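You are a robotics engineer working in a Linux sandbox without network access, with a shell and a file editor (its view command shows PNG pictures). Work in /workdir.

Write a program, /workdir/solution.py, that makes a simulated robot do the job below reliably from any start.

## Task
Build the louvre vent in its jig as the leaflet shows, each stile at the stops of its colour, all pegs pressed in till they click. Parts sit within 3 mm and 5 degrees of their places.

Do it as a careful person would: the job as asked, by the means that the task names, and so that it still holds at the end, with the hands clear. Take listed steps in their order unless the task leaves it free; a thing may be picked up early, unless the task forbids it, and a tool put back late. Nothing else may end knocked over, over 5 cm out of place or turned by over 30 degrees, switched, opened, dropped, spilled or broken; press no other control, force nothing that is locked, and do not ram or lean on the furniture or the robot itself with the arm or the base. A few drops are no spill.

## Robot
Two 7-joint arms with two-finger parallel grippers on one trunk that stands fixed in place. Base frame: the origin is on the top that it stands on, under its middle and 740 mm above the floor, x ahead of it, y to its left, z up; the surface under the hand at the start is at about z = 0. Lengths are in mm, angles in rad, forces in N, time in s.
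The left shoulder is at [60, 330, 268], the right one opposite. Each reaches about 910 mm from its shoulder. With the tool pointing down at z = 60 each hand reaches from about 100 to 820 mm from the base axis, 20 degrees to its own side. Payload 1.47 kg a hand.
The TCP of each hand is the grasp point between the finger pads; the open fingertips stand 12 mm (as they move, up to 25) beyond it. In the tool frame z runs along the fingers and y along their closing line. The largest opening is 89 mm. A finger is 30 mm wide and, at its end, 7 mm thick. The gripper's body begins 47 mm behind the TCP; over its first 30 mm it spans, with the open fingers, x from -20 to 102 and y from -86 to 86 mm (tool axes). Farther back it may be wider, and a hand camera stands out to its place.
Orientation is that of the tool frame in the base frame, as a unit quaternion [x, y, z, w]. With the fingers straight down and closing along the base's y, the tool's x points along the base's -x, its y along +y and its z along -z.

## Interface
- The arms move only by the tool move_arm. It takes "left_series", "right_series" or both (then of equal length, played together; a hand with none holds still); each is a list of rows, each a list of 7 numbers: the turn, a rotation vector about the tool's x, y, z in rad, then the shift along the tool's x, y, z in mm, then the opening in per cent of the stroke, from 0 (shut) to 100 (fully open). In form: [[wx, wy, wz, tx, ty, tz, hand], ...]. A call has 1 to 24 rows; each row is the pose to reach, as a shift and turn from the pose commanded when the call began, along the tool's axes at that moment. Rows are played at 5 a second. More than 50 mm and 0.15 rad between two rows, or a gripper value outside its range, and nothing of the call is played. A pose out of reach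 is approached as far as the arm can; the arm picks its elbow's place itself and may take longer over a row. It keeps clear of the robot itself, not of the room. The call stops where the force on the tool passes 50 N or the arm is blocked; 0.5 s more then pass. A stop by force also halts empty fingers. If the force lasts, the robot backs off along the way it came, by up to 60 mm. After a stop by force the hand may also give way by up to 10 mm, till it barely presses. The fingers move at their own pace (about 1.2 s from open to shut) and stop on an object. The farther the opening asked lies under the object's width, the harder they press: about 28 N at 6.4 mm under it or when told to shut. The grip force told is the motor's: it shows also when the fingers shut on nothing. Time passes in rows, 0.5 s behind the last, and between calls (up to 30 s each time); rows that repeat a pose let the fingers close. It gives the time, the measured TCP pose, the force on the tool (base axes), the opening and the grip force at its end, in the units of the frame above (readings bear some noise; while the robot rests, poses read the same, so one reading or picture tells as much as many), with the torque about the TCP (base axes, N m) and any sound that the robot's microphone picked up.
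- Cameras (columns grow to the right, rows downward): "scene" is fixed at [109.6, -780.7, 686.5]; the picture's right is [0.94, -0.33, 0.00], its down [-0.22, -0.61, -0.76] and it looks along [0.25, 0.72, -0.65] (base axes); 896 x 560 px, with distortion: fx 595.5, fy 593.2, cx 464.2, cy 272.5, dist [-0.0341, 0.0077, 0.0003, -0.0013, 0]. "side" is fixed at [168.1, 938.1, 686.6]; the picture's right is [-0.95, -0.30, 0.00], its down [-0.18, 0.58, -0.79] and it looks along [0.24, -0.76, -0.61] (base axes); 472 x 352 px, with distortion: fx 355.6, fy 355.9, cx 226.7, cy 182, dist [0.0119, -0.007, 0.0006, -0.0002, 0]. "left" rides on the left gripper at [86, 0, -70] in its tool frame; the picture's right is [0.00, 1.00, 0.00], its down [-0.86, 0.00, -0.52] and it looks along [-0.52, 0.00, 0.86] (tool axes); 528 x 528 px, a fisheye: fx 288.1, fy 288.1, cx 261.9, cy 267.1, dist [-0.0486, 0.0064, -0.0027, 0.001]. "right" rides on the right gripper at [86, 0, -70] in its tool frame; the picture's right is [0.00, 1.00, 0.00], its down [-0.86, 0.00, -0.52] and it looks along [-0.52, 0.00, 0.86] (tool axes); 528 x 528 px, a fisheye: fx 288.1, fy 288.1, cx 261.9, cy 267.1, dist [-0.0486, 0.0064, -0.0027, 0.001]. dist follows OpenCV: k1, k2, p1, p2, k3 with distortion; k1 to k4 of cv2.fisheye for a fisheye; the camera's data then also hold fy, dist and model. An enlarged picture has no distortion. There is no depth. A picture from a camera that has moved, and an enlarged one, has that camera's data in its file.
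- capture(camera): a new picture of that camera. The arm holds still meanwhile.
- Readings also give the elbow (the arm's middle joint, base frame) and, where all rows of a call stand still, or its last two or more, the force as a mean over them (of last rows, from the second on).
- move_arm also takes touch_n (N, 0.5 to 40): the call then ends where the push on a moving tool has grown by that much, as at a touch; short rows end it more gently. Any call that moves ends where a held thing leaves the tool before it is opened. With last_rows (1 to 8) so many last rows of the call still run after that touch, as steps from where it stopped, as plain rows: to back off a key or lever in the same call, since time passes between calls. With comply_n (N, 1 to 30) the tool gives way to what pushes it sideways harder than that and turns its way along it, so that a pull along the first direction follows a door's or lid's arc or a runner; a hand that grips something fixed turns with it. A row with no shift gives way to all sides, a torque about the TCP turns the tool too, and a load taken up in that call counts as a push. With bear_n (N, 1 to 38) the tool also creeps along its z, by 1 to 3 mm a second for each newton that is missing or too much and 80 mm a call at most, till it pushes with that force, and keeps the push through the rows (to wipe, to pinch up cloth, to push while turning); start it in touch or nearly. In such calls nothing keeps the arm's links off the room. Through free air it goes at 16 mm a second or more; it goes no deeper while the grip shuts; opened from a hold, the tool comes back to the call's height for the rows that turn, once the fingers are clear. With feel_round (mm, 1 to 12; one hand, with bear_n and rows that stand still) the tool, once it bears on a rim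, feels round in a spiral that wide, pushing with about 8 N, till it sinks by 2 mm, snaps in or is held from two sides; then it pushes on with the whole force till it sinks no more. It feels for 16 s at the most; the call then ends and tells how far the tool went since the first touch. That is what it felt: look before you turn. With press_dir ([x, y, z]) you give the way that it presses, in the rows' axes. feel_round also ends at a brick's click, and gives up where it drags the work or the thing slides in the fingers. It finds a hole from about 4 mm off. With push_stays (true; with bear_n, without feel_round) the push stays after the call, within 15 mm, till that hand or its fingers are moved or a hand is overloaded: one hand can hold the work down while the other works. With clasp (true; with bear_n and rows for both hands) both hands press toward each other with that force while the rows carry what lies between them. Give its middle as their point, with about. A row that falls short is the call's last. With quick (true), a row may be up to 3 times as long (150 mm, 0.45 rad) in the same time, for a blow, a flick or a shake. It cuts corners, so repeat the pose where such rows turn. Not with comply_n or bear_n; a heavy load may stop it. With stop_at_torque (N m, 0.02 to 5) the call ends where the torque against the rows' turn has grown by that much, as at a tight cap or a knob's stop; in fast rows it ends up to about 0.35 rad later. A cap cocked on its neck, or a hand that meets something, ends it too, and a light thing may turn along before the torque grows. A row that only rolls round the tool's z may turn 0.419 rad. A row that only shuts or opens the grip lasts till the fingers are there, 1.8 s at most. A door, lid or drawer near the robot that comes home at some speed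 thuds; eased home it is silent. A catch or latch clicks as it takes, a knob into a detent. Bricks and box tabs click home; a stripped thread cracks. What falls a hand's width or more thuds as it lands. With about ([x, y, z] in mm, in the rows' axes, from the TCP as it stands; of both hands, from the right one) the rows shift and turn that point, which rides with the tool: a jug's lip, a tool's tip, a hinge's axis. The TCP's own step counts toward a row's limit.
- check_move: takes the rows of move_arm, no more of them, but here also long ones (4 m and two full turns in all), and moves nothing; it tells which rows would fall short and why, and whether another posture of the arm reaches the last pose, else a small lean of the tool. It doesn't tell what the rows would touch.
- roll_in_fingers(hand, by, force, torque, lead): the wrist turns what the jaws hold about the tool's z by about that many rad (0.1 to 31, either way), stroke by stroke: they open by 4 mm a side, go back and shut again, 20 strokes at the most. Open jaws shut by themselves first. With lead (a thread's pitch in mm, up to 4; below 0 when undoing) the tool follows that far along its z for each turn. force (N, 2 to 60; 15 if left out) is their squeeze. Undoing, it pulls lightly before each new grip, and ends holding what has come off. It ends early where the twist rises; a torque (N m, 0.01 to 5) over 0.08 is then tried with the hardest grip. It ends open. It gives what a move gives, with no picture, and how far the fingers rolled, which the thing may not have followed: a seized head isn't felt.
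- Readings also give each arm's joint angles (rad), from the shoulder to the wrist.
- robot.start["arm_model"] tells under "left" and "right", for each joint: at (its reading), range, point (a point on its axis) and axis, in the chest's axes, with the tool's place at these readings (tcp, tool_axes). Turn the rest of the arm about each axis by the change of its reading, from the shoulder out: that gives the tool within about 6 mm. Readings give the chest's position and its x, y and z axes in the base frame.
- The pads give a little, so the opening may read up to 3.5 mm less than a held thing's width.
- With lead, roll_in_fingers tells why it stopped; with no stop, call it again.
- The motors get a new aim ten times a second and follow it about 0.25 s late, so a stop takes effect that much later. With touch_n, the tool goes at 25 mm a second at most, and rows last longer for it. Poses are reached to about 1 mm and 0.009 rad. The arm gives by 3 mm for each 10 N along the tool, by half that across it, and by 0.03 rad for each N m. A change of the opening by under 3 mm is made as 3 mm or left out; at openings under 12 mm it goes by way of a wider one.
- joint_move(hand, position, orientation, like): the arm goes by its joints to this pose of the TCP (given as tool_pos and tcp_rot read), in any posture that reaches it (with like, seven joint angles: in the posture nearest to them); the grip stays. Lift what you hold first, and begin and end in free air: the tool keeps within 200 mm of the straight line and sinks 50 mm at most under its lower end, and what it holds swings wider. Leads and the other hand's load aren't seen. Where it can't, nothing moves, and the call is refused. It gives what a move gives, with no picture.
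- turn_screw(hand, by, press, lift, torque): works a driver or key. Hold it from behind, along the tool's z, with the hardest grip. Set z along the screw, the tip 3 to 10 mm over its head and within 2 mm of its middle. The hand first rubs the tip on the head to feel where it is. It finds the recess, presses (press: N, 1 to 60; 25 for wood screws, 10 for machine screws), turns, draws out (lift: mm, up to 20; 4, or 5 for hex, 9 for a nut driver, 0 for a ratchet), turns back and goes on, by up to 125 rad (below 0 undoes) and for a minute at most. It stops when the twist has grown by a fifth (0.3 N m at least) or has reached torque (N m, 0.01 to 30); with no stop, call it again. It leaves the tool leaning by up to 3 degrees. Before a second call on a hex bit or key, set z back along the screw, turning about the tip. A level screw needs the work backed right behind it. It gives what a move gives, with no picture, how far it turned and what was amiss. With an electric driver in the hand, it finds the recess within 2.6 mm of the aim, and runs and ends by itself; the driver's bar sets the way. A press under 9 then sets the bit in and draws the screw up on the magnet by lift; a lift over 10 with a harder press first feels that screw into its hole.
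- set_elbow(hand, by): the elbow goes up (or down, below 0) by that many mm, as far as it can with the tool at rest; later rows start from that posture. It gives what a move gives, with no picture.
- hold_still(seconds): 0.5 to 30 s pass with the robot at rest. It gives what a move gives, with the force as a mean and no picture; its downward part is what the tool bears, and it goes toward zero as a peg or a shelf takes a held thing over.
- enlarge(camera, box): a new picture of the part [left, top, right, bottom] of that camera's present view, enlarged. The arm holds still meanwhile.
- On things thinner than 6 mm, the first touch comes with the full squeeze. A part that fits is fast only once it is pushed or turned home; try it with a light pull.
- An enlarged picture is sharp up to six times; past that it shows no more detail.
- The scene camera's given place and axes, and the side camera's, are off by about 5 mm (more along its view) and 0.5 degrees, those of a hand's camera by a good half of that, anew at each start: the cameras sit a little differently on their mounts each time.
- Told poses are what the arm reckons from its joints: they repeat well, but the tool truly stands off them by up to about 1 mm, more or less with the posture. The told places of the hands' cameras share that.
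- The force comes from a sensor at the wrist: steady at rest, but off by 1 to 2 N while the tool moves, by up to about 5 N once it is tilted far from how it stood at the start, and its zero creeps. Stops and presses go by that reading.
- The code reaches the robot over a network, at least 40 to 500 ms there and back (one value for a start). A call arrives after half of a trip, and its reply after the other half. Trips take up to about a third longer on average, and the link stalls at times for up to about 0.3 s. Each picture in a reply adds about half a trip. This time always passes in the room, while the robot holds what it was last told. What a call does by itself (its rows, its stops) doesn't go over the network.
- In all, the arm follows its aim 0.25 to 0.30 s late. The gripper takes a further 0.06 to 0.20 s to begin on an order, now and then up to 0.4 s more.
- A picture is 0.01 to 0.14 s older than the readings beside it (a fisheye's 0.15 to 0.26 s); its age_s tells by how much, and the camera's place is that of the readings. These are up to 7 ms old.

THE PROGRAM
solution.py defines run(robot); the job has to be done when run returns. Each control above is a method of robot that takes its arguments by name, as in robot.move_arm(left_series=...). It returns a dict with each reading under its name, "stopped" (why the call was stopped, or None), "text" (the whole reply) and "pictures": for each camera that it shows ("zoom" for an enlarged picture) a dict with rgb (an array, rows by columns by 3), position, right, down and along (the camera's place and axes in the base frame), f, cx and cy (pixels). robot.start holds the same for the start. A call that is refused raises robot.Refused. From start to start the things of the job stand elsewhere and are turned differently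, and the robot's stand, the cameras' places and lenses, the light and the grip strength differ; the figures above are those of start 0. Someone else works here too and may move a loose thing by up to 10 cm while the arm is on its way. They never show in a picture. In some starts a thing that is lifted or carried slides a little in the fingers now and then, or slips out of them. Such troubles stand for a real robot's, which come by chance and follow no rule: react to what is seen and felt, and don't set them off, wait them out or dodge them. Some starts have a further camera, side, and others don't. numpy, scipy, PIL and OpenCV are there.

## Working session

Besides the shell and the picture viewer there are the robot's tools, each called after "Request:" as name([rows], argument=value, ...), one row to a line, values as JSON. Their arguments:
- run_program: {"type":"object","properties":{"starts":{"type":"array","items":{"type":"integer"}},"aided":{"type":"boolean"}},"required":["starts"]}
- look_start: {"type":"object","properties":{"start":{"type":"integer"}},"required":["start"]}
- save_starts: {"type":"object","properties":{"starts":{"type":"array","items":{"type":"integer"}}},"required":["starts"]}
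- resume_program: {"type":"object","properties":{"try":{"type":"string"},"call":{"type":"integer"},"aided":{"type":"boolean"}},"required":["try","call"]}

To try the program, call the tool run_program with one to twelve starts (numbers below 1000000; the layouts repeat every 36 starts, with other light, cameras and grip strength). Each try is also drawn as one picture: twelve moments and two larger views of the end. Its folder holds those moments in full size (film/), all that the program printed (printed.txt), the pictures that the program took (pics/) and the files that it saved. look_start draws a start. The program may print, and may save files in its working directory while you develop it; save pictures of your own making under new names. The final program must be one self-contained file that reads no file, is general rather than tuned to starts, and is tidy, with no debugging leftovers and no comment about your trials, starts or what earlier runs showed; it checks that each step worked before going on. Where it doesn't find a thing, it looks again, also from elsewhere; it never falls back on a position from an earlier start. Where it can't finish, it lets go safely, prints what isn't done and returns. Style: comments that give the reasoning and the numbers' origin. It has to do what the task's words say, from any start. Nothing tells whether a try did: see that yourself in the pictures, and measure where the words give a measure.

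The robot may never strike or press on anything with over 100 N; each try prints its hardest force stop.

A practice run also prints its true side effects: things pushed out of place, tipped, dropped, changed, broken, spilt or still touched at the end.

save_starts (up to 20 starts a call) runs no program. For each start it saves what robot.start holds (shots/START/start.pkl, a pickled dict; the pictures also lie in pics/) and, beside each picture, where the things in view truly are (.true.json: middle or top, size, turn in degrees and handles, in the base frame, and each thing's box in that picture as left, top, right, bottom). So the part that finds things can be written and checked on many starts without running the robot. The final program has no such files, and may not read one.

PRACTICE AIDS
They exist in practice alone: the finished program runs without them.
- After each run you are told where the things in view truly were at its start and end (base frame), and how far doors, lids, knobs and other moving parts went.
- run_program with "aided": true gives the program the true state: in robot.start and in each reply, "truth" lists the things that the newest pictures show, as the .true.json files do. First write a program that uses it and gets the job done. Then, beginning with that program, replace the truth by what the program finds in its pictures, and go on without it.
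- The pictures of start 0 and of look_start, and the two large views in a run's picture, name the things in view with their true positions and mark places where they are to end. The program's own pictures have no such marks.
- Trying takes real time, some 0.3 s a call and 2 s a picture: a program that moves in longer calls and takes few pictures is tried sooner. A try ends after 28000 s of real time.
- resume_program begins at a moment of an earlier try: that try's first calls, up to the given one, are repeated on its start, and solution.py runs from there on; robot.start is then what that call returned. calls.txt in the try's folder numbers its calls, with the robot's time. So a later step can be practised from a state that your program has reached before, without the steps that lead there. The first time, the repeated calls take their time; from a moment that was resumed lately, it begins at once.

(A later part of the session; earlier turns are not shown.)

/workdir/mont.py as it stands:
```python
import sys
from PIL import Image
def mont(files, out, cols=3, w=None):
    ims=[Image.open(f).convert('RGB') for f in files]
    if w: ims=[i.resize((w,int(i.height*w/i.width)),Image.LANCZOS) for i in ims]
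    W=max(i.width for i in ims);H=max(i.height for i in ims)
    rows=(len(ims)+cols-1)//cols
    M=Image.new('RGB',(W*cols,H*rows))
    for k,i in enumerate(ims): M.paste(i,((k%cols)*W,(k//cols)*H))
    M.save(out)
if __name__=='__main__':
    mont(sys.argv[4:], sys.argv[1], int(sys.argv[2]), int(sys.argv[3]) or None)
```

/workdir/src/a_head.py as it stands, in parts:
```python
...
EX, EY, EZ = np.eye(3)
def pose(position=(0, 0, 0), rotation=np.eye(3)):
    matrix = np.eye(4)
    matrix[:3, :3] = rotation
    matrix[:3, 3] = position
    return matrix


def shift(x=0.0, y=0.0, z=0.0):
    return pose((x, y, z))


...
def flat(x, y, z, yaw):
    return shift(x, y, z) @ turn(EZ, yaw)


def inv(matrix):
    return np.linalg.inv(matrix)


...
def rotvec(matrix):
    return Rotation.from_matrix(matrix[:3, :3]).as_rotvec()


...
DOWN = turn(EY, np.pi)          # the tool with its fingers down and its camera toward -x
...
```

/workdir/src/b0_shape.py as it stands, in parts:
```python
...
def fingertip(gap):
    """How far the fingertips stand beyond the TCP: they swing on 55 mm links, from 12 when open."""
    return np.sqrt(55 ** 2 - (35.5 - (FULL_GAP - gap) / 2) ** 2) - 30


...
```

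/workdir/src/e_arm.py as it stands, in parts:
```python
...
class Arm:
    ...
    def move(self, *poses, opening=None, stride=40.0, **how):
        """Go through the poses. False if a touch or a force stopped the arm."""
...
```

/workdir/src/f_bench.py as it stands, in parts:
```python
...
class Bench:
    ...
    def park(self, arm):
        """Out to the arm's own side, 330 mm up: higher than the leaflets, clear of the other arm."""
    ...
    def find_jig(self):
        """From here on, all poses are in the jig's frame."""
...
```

```bash
cd /workdir; grep -v '^\[[0-9]*\] \(cand\|hole\)' runs/012_start0/printed.txt | grep -v true-est | sed -n '85,400p' | awk '/ press /{n++; if(n%4!=0) next} {print}' | cut -c1-130 | grep -v 'confirm\|sight\|holder'; grep -c CLICK runs/012_start0/printed.txt; grep -i 'sound\|click' runs/012_start0/log.txt | head -3
```

```text
[198] in <[-0.2 -0.1 -0.1] [ 0.1  0.1 -3.4]> [0.1 0.2 0. ] None
[199] in <[-0.2 -0.1 -0. ] [ 0.1 -0.5 -7.2]> [0.2 0.3 0. ] None
[200] in <[-0.2 -0.1 -0. ] [ -0.1  -0.3 -10.9]> [0.2 0.3 0.1] None
[201] in <[-0.2 -0.1 -0. ] [ -0.3  -0.4 -18.3]> [0.2 0.  0.2] None
[202] in <[-0.2 -0.1 -0. ] [ -0.3  -0.5 -23.5]> [-0.4  0.8  2.5] None
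[203] in <[-0.2 -0.1 -0. ] [  0.   -0.9 -28.1]> [-0.7  0.9  3.7] None
[212] touch <[-0.2  0.3 -0.2] [ -0.3   0.6 -11.7]> [ 0.2  0.1 -0.1] stopped in row 11 (right hand): the force on the tool changed 
[216] press [  1.21   1.05 -10.54] [-0.3 -0.5  9.9] None 
[220] press [ 1.33  0.31 -6.04] [-0.8 -1.1 13.2] None 
[224] press [ 1.64  0.38 -5.74] [-6.2 -4.3 25.1] None 
[228] press [ 2.11  0.77 -5.45] [-12.5  -7.7  37.7] None 
[233] inspect corner peg 0.52 <[-1.  -0.6 -0. ] [ 0.3 -0.4  3. ]> 3.14
[233] ===== 12 corner peg 386s
[236] take <[-127.3  127.3    0. ] [-0.  -0.  67.9]> (np.float64(10.0), np.float64(20.0), 0)
[245] held 0.65 <[0.3 0.1 0. ] [ 0.1  1.9 -1.1]>
[247] in <[0.2 0.3 0. ] [-0.5  0.3 -3.1]> [0.1 0.6 0.3] None
[248] in <[0.2 0.3 0. ] [-0.4  0.2 -6.7]> [ 0.2  0.2 -0.1] None
[249] in <[0.1 0.2 0. ] [ -0.3  -0.  -10.3]> [0.3 0.5 0.2] None
[250] in <[0.1 0.2 0. ] [ -0.2  -0.1 -17.9]> [0.  0.4 0. ] None
[251] in <[0.2 0.2 0. ] [ -0.1   0.4 -24.1]> [0.1 0.4 0.1] None
[252] in <[0.1 0.2 0. ] [ -0.4  -0.1 -27.3]> [0.  0.4 0.3] stopped in row 3 (left hand): the force on the tool changed by as much 
[260] touch <[ 0.5 -0.1  0.1] [ -0.8  -0.1 -12.3]> [ 0.  -0.1 -0.2] stopped in row 11 (left hand): the force on the tool changed b
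[262] press [-0.05  0.1  -9.83] [-0.2  0.6  3.1] None 
[266] press [ 0.32 -0.1  -7.74] [-2.8  0.4 10.3] None 
[270] press [ 0.02  0.12 -3.44] [-4.8  1.2 15.6] None 
[274] press [ 0.43  0.23 -3.24] [-11.3   4.4  29.2] None 
[278] press [ 0.84  0.34 -3.14] [-14.5   6.1  39.4] None 
[282] inspect corner peg 0.50 <[-0.5  0.1 -0. ] [-0.  -0.6  3.5]> 3.58
[282] ===== 13 corner peg 474s
[284] take <[-127.3  127.3    0. ] [-0.  -0.  67.9]> (np.float64(10.0), np.float64(20.0), 0)
[293] held 0.66 <[ 0.8 -0.2 -0. ] [-0.3  1.1 -0.1]>
[295] in <[ 0.2  0.3 -0.1] [ 0.4  0.1 -3.1]> [-0.4  0.6  0.1] None
[296] in <[ 0.2  0.3 -0.1] [ 0.2  0.2 -7.7]> [0.  0.1 0.1] None
[297] in <[ 0.2  0.3 -0.1] [  0.3   0.5 -11.1]> [ 0.1  0.3 -0.1] None
[298] in <[ 0.2  0.3 -0.1] [  0.5   0.4 -18. ]> [-0.1  0.5  0.1] None
[299] in <[ 0.2  0.3 -0.1] [  0.    0.2 -24. ]> [-0.3  0.3  0. ] None
[300] in <[ 0.2  0.2 -0.1] [ -0.3   0.1 -28.8]> [-0.7  1.1  2.9] None
[308] touch <[ 0.1 -0.2 -0.1] [ 0.5 -0.5 -9.2]> [-0.1  0.6  0.1] stopped in row 11 (left hand): the force on the tool changed by a
[311] press [ 0.96 -0.13 -8.2 ] [-4.2  3.9 10.4] None 
[315] press [ 1.52  0.01 -7.21] [-10.2   5.7  23.2] None 
[319] press [ 1.31  0.03 -5.8 ] [-14.1   9.4  34.2] None 
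[324] inspect corner peg 0.56 <[-1.3 -0.2  0. ] [-0.6  0.7  1.7]> 2.71
[324] ===== 14 cover bead 562s
[326] take <[  0. 180.   0.] [-37.5   0.   26.3]> (32, 46, np.float64(1.25))
[335] held 0.81 <[-0.3 -0.3 -0.2] [ 0.8  1.3 -0.4]>
[337] in <[-0.2  0.2  0.2] [-0.4 -0.4 -0.1]> [-0.1  0.   1.1]
[341] inspect cover bead 0.78 <[ 0.1  0.2 -0.4] [-0.3 -0.9  0.1]> 1.72
[341] ===== 15 cover bead 587s
[343] take <[-180.    0.    0.] [ 0.  -0.  26.3]> (32, 46, np.float64(0.0))
[352] held 0.79 <[-0.2  0.1 -0.2] [-1.6 -0.4 -0.1]>
[354] in <[ 0.2 -0.2  0.1] [ 0.7  0.4 -0.2]> [-0.3  0.6  3.3]
[358] inspect cover bead 0.79 <[ 0.2 -0.5  0.2] [ 0.4 -0.5  0.1]> 1.30
[358] ===== 16 button peg 614s
[360] take <[-166.7   -0.1  -67.9] [-20.7  -0.   39.6]> (np.float64(16.0), np.float64(26.0), 1.0)
[369] held 0.58 <[-0.4 -0.3 -0. ] [0.6 0.7 0.3]>
[371] in <[ 0.   0.2 -0.2] [ 0.   0.3 -3.9]> [-1.   0.7  0.3] None
[372] in <[ 0.1  0.1 -0.1] [ 0.3  0.1 -6.7]> [-0.9  0.9  0.6] None
[373] in <[ 0.   0.1 -0.2] [  0.3  -0.1 -10.4]> [-0.6  0.7  0.3] None
[381] touch <[-0.1  0.2 -0.1] [ 0.7 -0.5 -6.1]> [-0.5  0.7  0.7] stopped in row 8 (left hand): the force on the tool changed by as
[383] press [ 1.59 -0.88 -5.48] [-0.4  2.1  7.1] None 
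[387] press [ 2.69 -1.16 -4.58] [-2.   4.8 15.2] None 
[391] press [ 3.7  -1.4  -3.78] [-6.   7.4 26.4] None 
[395] press [ 3.91 -1.64 -3.68] [-8.9  8.1 35.5] None 
[400] inspect button peg 0.71 <[ 1.2 -0.9 -0. ] [-0.6  1.5  1.4]> 2.24
[400] ===== 17 button peg 711s
[402] take <[-173.4   -1.9  -47.1] [-18.5  -0.4  43. ]> (np.float64(16.0), np.float64(26.0), 0.0)
[411] held 0.60 <[ 0.5  0.4 -0. ] [-0.6  0.2 -1. ]>
[413] in <[0.  0.  0.1] [ 0.4 -0.6 -2.7]> [-0.3  0.9  0.3] None
[414] in <[0.  0.  0.1] [ 0.2 -0.  -6.8]> [-0.3  0.7  0.3] None
[415] in <[0.  0.  0.1] [  0.2  -0.  -10.4]> [-0.8  0.8  0.1] None
[423] touch <[ 0.  -0.   0.2] [ 0.7  0.2 -8.9]> [-0.4  0.4  0.4] stopped in row 8 (left hand): the force on the tool changed by as
[425] press [ 1.22  0.52 -8.11] [-0.3  1.1  5.2] None 
[429] press [ 2.07  0.61 -5.11] [-0.9  1.4  9.1] None 
[433] press [ 2.98  0.78 -4.71] [-5.2  5.5 19.7] None 
[437] press [ 3.08  0.96 -4.41] [-7.2  8.3 28.1] None 
[441] press [ 3.9   1.18 -4.31] [-11.6  11.5  38.6] None 
[445] inspect button peg 0.81 <[ 0.5  0.4 -0. ] [-1.6  0.4  3.6]> 4.01
[445] ===== 18 button peg 829s
[447] take <[  0.1 149.8  -0. ] [-18.4   0.   43.1]> (np.float64(16.0), np.float64(26.0), 0.0)
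button peg: the button peg is not where it was seen
[454] take <[-173.6   -0.4  -47.4] [-19.2  -0.1  42.6]> (np.float64(16.0), np.float64(26.0), 0.0)
[464] held 0.52 <[-0.1  2.7  0. ] [-1.9  0.9 -1.9]>
[466] in <[ 0.1 -0.  -0. ] [-0.5 -0.3 -0.8]> [-0.4  1.2  0.9] stopped in row 4 (left hand): the force on the tool changed by as mu
[474] touch <[ 0.1  0.2 -0. ] [-0.7 -0.1  0. ]> [-0.1  0.8  0.4] None
[477] press [-0.18 -0.37  4.24] [-0.3  0.8  0.3] None 
[481] press [ 0.43  0.3  10.73] [0.  0.9 0.6] None 
[485] press [-0.1  -0.57 12.84] [-2.3  4.6  8.9] None 
[489] press [-0.06 -0.44 12.94] [-5.3 10.8 23.6] None 
[493] press [-0.06 -0.44 12.94] [-9.2 18.4 39.8] None 
[496] inspect button peg 0.06 <[-0.8 -0.9  0. ] [-1.5  2.4  1.3]> 3.93
[496] ===== 19 button peg 937s
[498] take <[-123.2   -0.5 -130.8] [-22.3  -0.2  29.4]> (np.float64(16.0), np.float64(26.0), 1.0)
[513] take <[-173.6   -0.7  -47.1] [-19.6  -0.1  42.4]> (np.float64(16.0), np.float64(26.0), 0.0)
[522] held 0.60 <[ 0.1 -0.4  0. ] [-1.8 -1.1  0.1]>
[524] in <[-0.   0.2 -0. ] [-0.4 -0.5 -3.3]> [-0.1  0.3  1.2] None
[525] in <[-0.   0.2 -0. ] [-0.2 -0.3 -7.1]> [-0.2  0.   1.3] None
[526] in <[-0.   0.2 -0. ] [ -0.3  -0.2 -10.5]> [-0.1  0.2  1.4] None
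[534] touch <[-0. -0.  0.] [  0.8  -0.1 -14.4]> [0.6 0.1 0.8] stopped in row 7 (right hand): the force on the tool changed by as m
[538] press [  3.43  -0.84 -13.98] [-1.1 -0.2 13.6] None 
[542] press [  5.05  -2.03 -14.07] [-3.6 -2.2 25.4] None 
[546] press [  5.63  -2.02 -13.67] [-4.7 -7.  38.1] None 
[550] inspect button peg 0.25 <[-0.4 -1.   0. ] [-2.7  0.4  1.2]> 3.62
[550] ===== ALL DONE
[550] end 1038s cpu 40s
0
```

```bash
cd /workdir; R=runs/012_start0; ls $R/*.jpg | xargs -n1 basename | tr '\n' ' '; python3 mont.py /tmp/a.png 4 450 $R/o0145* $R/o0152* $R/o016[0-9]* $R/o0185* $R/o0517* $R/o0522* $R/o0529*
```

```text
o0038_found1.jpg o0038_found2.jpg o0038_found3.jpg o0038_found4.jpg o0042_found10.jpg o0042_found11.jpg o0042_found12.jpg o0042_found13.jpg o0042_found5.jpg o0042_found6.jpg o0042_found7.jpg o0042_found8.jpg o0042_found9.jpg o0045_found14.jpg o0045_found15.jpg o0048_found16.jpg o0055_take.jpg o0057_take.jpg o0070_take.jpg o0072_take.jpg o0077_held.jpg o0082_held.jpg o0088_inspect.jpg o0093_take.jpg o0095_take.jpg o0100_held.jpg o0106_inspect.jpg o0110_take.jpg o0112_take.jpg o0117_held.jpg o0123_inspect.jpg o0127_take.jpg o0129_take.jpg o0134_held.jpg o0140_inspect.jpg o0145_take.jpg o0147_take.jpg o0152_held.jpg o0162_freed.jpg o0166_before.jpg o0185_inspect.jpg o0189_take.jpg o0191_take.jpg o0196_held.jpg o0206_freed.jpg o0211_before.jpg o0233_inspect.jpg o0238_take.jpg o0240_take.jpg o0245_held.jpg o0255_freed.jpg o0259_before.jpg o0282_inspect.jpg o0286_take.jpg o0288_take.jpg o0293_held.jpg o0303_freed.jpg o0307_before.jpg o0324_inspect.jpg o0328_take.jpg o0330_take.jpg o0335_held.jpg o0341_inspect.jpg o0345_take.jpg o0347_take.jpg o0352_held.jpg o0358_inspect.jpg o0362_take.jpg o0364_take.jpg o0369_held.jpg o0376_freed.jpg o0380_before.jpg o0400_inspect.jpg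 o0404_take.jpg o0406_take.jpg o0411_held.jpg o0418_freed.jpg o0422_before.jpg o0445_inspect.jpg o0449_take.jpg o0452_found81.jpg o0456_take.jpg o0458_take.jpg o0464_held.jpg o0469_freed.jpg o0473_before.jpg o0496_inspect.jpg o0500_take.jpg o0502_take.jpg o0515_take.jpg o0517_take.jpg o0522_held.jpg o0529_freed.jpg o0533_before.jpg o0550_inspect.jpg 
```

View /tmp/a.png

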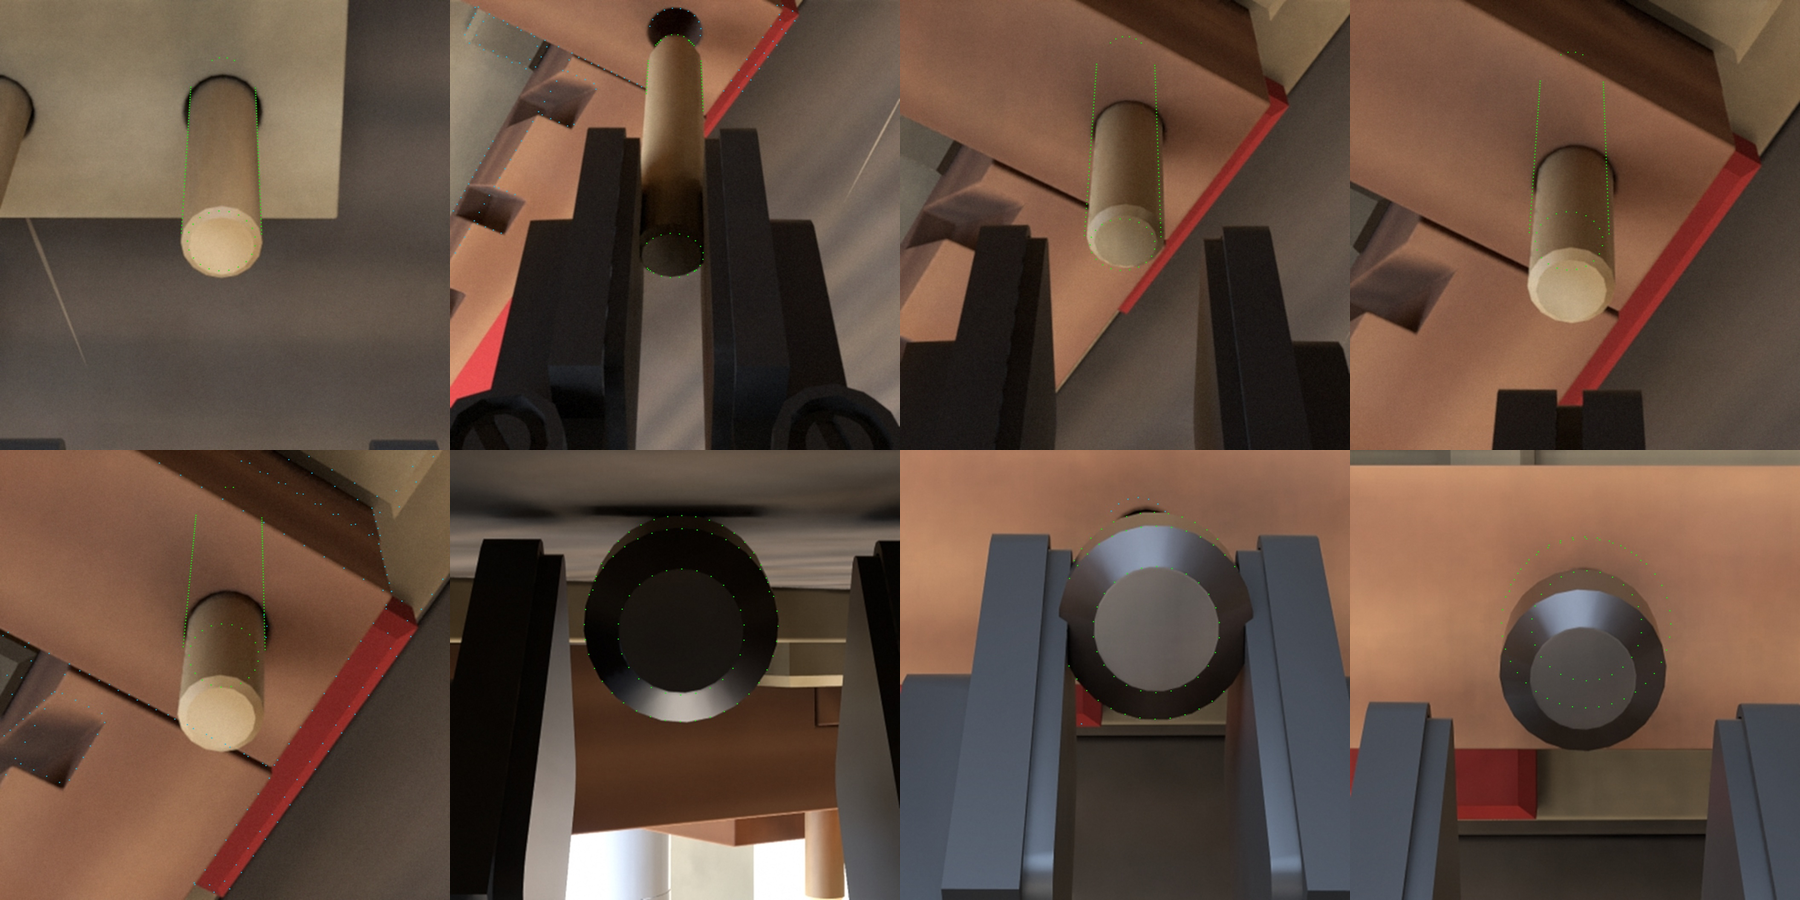

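```bash
cd /workdir; R=runs/012_start0; grep -E '^(16[7-9]|17[0-2]|26[0-9]|27[01]) ' $R/log.txt | cut -c1-330; sed -n '268,272p' $R/calls.txt | cut -c1-400; grep -o "{'left_mean force.*\|{'[a-z_ ]*'" $R/log.txt | sed "s/\[[^]]*\]//g" | sort | uniq -c; ls $R/film
```

```text
167 move_arm left {'left_series': 12, 'touch_n': 4} 2.4s 240.5 [ 274.1 -100.   103.8] [0.  0.1 0.8] 0.0 [ 0.41  0.28  0.72  2.15 -0.25  0.81  0.24] stopped in row 11 (left hand): the force on the tool changed by as much as was asked; the commanded pose now lies on the row's line, as far along as the tool got {'stopped in row 11 
168 move_arm left {'left_series': 1} 1.3s 241.3 [ 274.4 -100.2  103.8] [0.2 0.2 2.4] 0.0 [ 0.41  0.28  0.72  2.15 -0.25  0.8   0.24] None
169 move_arm left {'left_series': 2} 2.4s 242.4 [ 274.3 -100.5  101.1] [ 0.1 -0.1  4.3] 0.0 [ 0.41  0.29  0.72  2.15 -0.26  0.8   0.25] None
170 move_arm left {'left_series': 1} 1.8s 243.3 [ 274.6 -100.6  100.2] [-0.5  0.4  5.9] 0.0 [ 0.41  0.29  0.72  2.15 -0.26  0.79  0.25] None
171 move_arm left {'left_series': 1} 2.2s 244.2 [ 274.5 -101.   100. ] [-0.1  0.1  7.5] 0.0 [ 0.42  0.29  0.71  2.15 -0.26  0.79  0.25] None
172 move_arm left {'left_series': 1} 2.4s 245.1 [ 274.4 -101.2   99.9] [-0.5  1.7 10.2] 0.0 [ 0.42  0.29  0.71  2.15 -0.26  0.79  0.25] None
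260 move_arm left {'left_series': 12, 'touch_n': 4} 3.2s 349.0 [455.  133.6 102.7] [ 0.  -0.1 -0.2] 0.0 [ 0.07  0.11  0.4   2.31 -0.08  0.74  0.  ] stopped in row 11 (left hand): the force on the tool changed by as much as was asked; the commanded pose now lies on the row's line, as far along as the tool got {'stopped in row 11 
261 move_arm left {'left_series': 1} 1.5s 349.9 [455.2 133.3 102.5] [0.3 0.  1.8] 0.0 [ 0.07  0.11  0.4   2.31 -0.08  0.74  0.  ] None
262 move_arm left {'left_series': 2} 2.6s 351.0 [455.5 133.1 100.2] [-0.2  0.6  3.1] 0.0 [ 0.07  0.12  0.39  2.31 -0.09  0.73  0.  ] None
263 move_arm left {'left_series': 1} 1.9s 351.9 [455.2 133.4  99.3] [-0.2  0.4  4.6] 0.0 [ 0.07  0.12  0.39  2.32 -0.09  0.73  0.01] None
264 move_arm left {'left_series': 1} 1.9s 352.8 [455.5 133.2  99.1] [-2.   0.8  6.8] 0.0 [ 0.07  0.12  0.39  2.31 -0.09  0.73  0.01] None
265 move_arm left {'left_series': 1} 2.1s 353.6 [455.7 133.   98.5] [-2.3  1.1  9.4] 0.0 [ 0.07  0.12  0.39  2.32 -0.09  0.72  0.01] None
266 move_arm left {'left_series': 1} 2.0s 354.5 [455.9 133.1  98.1] [-2.8  0.4 10.3] 0.0 [ 0.07  0.12  0.39  2.32 -0.09  0.72  0.  ] None
267 move_arm left {'left_series': 1} 1.9s 355.4 [455.5 132.9  97.2] [-5.   1.2 14.3] 0.0 [ 0.07  0.12  0.39  2.32 -0.09  0.72  0.01] None
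268 move_arm left {'left_series': 1} 2.2s 356.3 [455.4 133.1  94. ] [-2.1  1.1  9.9] 0.0 [ 0.07  0.13  0.39  2.32 -0.1   0.71  0.01] None {'heard': 'snap'}
269 move_arm left {'left_series': 1} 2.0s 357.1 [455.4 133.1  93.9] [-3.   0.3 11.2] 0.0 [ 0.07  0.13  0.39  2.32 -0.1   0.71  0.01] None
270 move_arm left {'left_series': 1} 1.9s 358.1 [455.5 133.1  93.8] [-4.8  1.2 15.6] 0.0 [ 0.07  0.13  0.39  2.32 -0.1   0.71  0.01] None
271 move_arm left {'left_series': 1} 1.6s 359.0 [455.6 133.1  93.8] [-6.   1.8 17.8] 0.0 [ 0.07  0.13  0.39  2.32 -0.1   0.71  0.01] None
268 356.3 s move_arm
269 357.1 s move_arm
270 358.1 s move_arm
271 359.0 s move_arm
272 359.9 s move_arm
     94 {'camera'
      2 {'hand'
      2 {'heard'
      1 {'left_mean force': , 'right_mean force': , 'heard': 'thud'}
     31 {'left_mean force': , 'right_mean force': }
    341 {'left_series'
    113 {'right_series'
00_0s.png
01_27s.png
02_67s.png
03_93s.png
04_136s.png
05_171s.png
06_236s.png
07_296s.png
08_409s.png
09_505s.png
10_657s.png
11_694s.png
```

View /workdir/runs/012_start0/film.png

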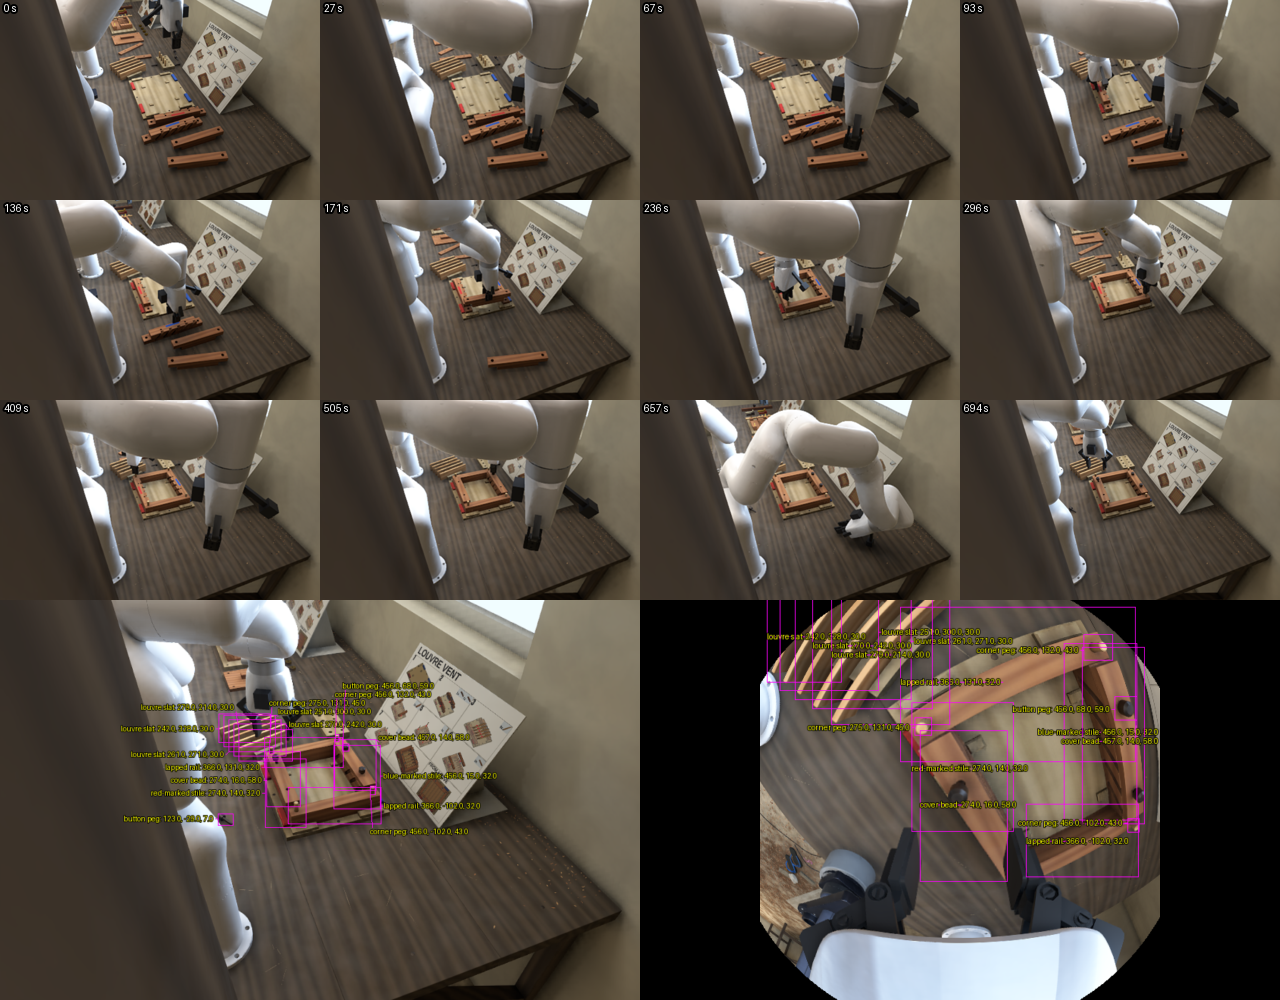

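```bash
cd /workdir; grep heard runs/012_start0/log.txt | cut -c1-100; cat src/a_head.py src/b0_shape.py src/c_vision.py src/d_find.py src/e_arm.py src/f_bench.py > solution.py; cat >> solution.py <<'E'
np.set_printoptions(precision=1, suppress=True, linewidth=200)
def note(*a): pass
def run(robot):
    b = Bench(robot); b.find_jig(); arm = b.arms[0]
    b.park(b.arms[1])
    tool = flat(-60, -100, 12 + fingertip(0), 0.3 + np.pi) @ DOWN
    arm.move(shift(z=150) @ tool, opening=0); arm.move(shift(z=12) @ tool)
    def rep(tag):
        print(tag, arm.tool[:3, 3] - x0, arm.force, np.degrees(rotvec(inv(tool) @ arm.tool)), arm.stopped)
    for mode in ("plain", "bear", "bear+comply", "comply", "feel", "servo"):
        arm.move(shift(z=8) @ tool); arm.move(shift(z=8) @ tool)
        arm.move(shift(z=-6) @ tool, stride=2, touch_n=3)
        x0 = arm.tool[:3, 3]; a = arm.aimed; rep(mode + " touch")
        try:
            if mode == "plain": arm.move(shift(z=-10) @ a, stride=2); rep(mode)
            if mode == "bear": arm.move(*[a] * 10, bear_n=28); rep(mode); print(arm.said[:300])
            if mode == "bear+comply": arm.move(*[a] * 10, bear_n=28, comply_n=1); rep(mode)
            if mode == "comply": arm.move(shift(z=-10) @ a, stride=1, comply_n=1); rep(mode)
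            if mode == "feel": arm.move(*[a] * 4, bear_n=28, feel_round=1); rep(mode); print(arm.said[:400])
            if mode == "servo":
                off = np.zeros(3)
                for k in range(1, 8):
                    arm.move(pose(off - 2 * k * EZ) @ a); rep(f"{mode} {off}")
                    f = inv(arm.origin)[:3, :3] @ arm.force
                    off = (off + (x0 - arm.tool[:3, 3] + 0.2 * f) * (1, 1, 0)) * (k + 1) / k
        except robot.Refused as e: print(mode, e)
        arm.move(shift(z=8) @ arm.tool)
    arm.move(shift(z=150) @ tool)
E
```

```text
219 move_arm right {'right_series': 1} 2.2s 302.3 [ 456.5 -101.    95.4] [-0.3 -0.9 11.1] 0.0 [ 0.52
268 move_arm left {'left_series': 1} 2.2s 356.3 [455.4 133.1  94. ] [-2.1  1.1  9.9] 0.0 [ 0.07  0.1
467 move_arm left {'left_series': 1} 2.8s 594.6 [254.7 -38.7 106.1] [-0.4  1.2  0.2] 22.8 [-0.21 -0.
```

Request:
run_program(starts=[0], aided=true)

```text
start 0: the program ran to its end; ended at 78 s after 41 calls; force stops 0; side effects: none; picture: runs/013_start0/film.png
truly, at the start (base frame, mm): red-marked stile middle [383.0, -179.0, 20.0], turned -3.0 degrees; lapped rail middle [411.0, -323.0, 20.0], turned 90.0 degrees; cover bead middle [335.0, 402.0, 6.0], turned -4.0 degrees; blue-marked stile middle [339.0, -241.0, 20.0], turned 4.0 degrees; lapped rail middle [366.0, -413.0, 20.0], turned 77.0 degrees; cover bead middle [335.0, 534.0, 6.0], turned -151.0 degrees; louvre slat middle [242.0, 328.0, 30.0], turned 93.0 degrees; louvre slat middle [251.0, 300.0, 30.0], turned 93.0 degrees; louvre slat middle [261.0, 271.0, 30.0], turned 93.0 degrees; louvre slat middle [270.0, 242.0, 30.0], turned 93.0 degrees; louvre slat middle [279.0, 214.0, 30.0], turned 93.0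 degrees; corner peg middle [472.0, 331.0, 35.0], turned -90.0 degrees; button peg middle [597.0, 386.0, 6.0], turned -50.0 degrees; corner peg middle [472.0, 297.0, 35.0], turned -90.0 degrees; button peg middle [421.0, 280.0, 6.0], turned 124.0 degrees; corner peg middle [472.0, 263.0, 35.0], turned -90.0 degrees
truly, at the end (base frame, mm): red-marked stile middle [383.0, -179.0, 20.0], turned -3.0 degrees; lapped rail middle [411.0, -323.0, 20.0], turned 90.0 degrees; cover bead middle [335.0, 402.0, 6.0], turned -4.0 degrees; blue-marked stile middle [339.0, -241.0, 20.0], turned 4.0 degrees; lapped rail middle [366.0, -413.0, 20.0], turned 77.0 degrees; cover bead middle [335.0, 534.0, 6.0], turned -151.0 degrees; louvre slat middle [242.0, 328.0, 30.0], turned 93.0 degrees; louvre slat middle [251.0, 300.0, 30.0], turned 93.0 degrees; louvre slat middle [261.0, 271.0, 30.0], turned 93.0 degrees; louvre slat middle [270.0, 242.0, 30.0], turned 93.0 degrees; louvre slat middle [279.0, 214.0, 30.0], turned 93.0 degrees; corner peg middle [472.0, 331.0, 35.0], turned -90.0 degrees; button peg middle [597.0, 386.0, 6.0], turned -50.0 degrees; corner peg middle [472.0, 297.0, 35.0], turned -90.0 degrees; button peg middle [421.0, 280.0, 6.0], turned 124.0 degrees; corner peg middle [472.0, 263.0, 35.0], turned -90.0 degrees
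and): the force on the tool changed by as much as was asked; the commanded pose now lies on the row's line, as far along as the tool got
bear [-0.   0.1 -0.1] [-8.7 -9.  28.4] [-0.2 -0.  -0.1] None
clock: 28.5
left_tool_pos: [319.8, 519.9, 329.9]
left_tcp_rot: [0.956, 0.294, 0.0, 0.001]
left_force: [0.1, -0.1, -0.2]
left_mean force: [0.02, -0.01, -0.15]
left_torque: [0.02, 0.01, 0.01]
left_finger_gap: 88.8
left_gripper_force: 0.0
left_joint angles: [-0.093, -0.592, -0.394, 2.236, -0.216, 1.463
bear+comply touch [0. 0. 0.] [ 0.  -0.1  0.1] [-0.   0.  -0.1] stopped in row 6 (right hand): the force on the tool changed by as much as was asked; the commanded pose now lies on the row's line, as far along as the tool got
bear+comply [ 0.  -0.1  0. ] [-2.8 -1.1 30.9] [ 0.2  0.  -0.2] None
comply touch [0. 0. 0.] [-0.2 -0.1  0.5] [-0.1 -0.2 -0.1] stopped in row 6 (right hand): the force on the tool changed by as much as was asked; the commanded pose now lies on the row's line, as far along as the tool got
comply [0.6 0.7 0.2] [-0.8 -1.8 21.6] [-1.2 -1.4 -0.2] None
feel touch [0. 0. 0.] [-0.3 -0.2  0.7] [-0.2 -0.1  0. ] stopped in row 6 (right hand): the force on the tool changed by as much as was asked; the commanded pose now lies on the row's line, as far along as the tool got
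feel [ 0.1  0.2 -0.1] [ 0.2 -3.7  9.7] [ 0.1  0.1 -0.7] None
clock: 65.2
left_tool_pos: [319.9, 519.9, 329.9]
left_tcp_rot: [0.956, 0.294, 0.0, 0.001]
left_force: [-0.1, 0.1, -0.1]
left_mean force: [0.0, 0.06, -0.14]
left_torque: [-0.01, -0.01, 0.01]
left_finger_gap: 88.8
left_gripper_force: 0.1
left_joint angles: [-0.094, -0.592, -0.394, 2.236, -0.216, 1.463, 0.195]
left_elbow: [-64.1, 339.1, 538.0]
right_tool_pos: [305.0, -81.7, 36.5]
right_tcp_rot: [0.98
servo touch [0. 0. 0.] [ 0.  -0.2  0.1] [0.1 0.2 0.2] stopped in row 6 (right hand): the force on the tool changed by as much as was asked; the commanded pose now lies on the row's line, as far along as the tool got
servo [0. 0. 0.] [ 0.1  0.  -0.1] [-1.7 -1.8  5.7] [-0.   0.1  0.2] None
servo [-0.9 -0.7  0. ] [ 0.1  0.  -0.1] [-2.8 -1.8 10.7] [-0.   0.1  0. ] None
servo [-2.3 -1.6  0. ] [ 0.1  0.  -0.1] [-2.  -2.2 14.6] [0.1 0.1 0. ] None
servo [-3.7 -2.8  0. ] [ 0.  -0.1 -0.1] [-0.9 -1.  17.6] [0.2 0.3 0. ] None
servo [-4.9 -3.6  0. ] [ 0.  -0.1 -0.1] [ 0.5 -1.5 21.6] [0.2 0.4 0.2] None
servo [-5.8 -4.5  0. ] [-0.1 -0.1  0. ] [ 1.4 -2.3 25.7] [0.3 0.5 0.2] None
servo [-6.3 -5.7  0. ] [-0.1 -0.2  0. ] [ 0.7 -0.4 29.6] [0.4 0.6 0.2] None
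```

```bash
cd /workdir; R=runs/012_start0; python3 mont.py /tmp/a.png 3 500 $R/o0449* $R/o0452* $R/o0464* $R/o0400* $R/o0245* $R/o0282*
```

```text
(no output)
```

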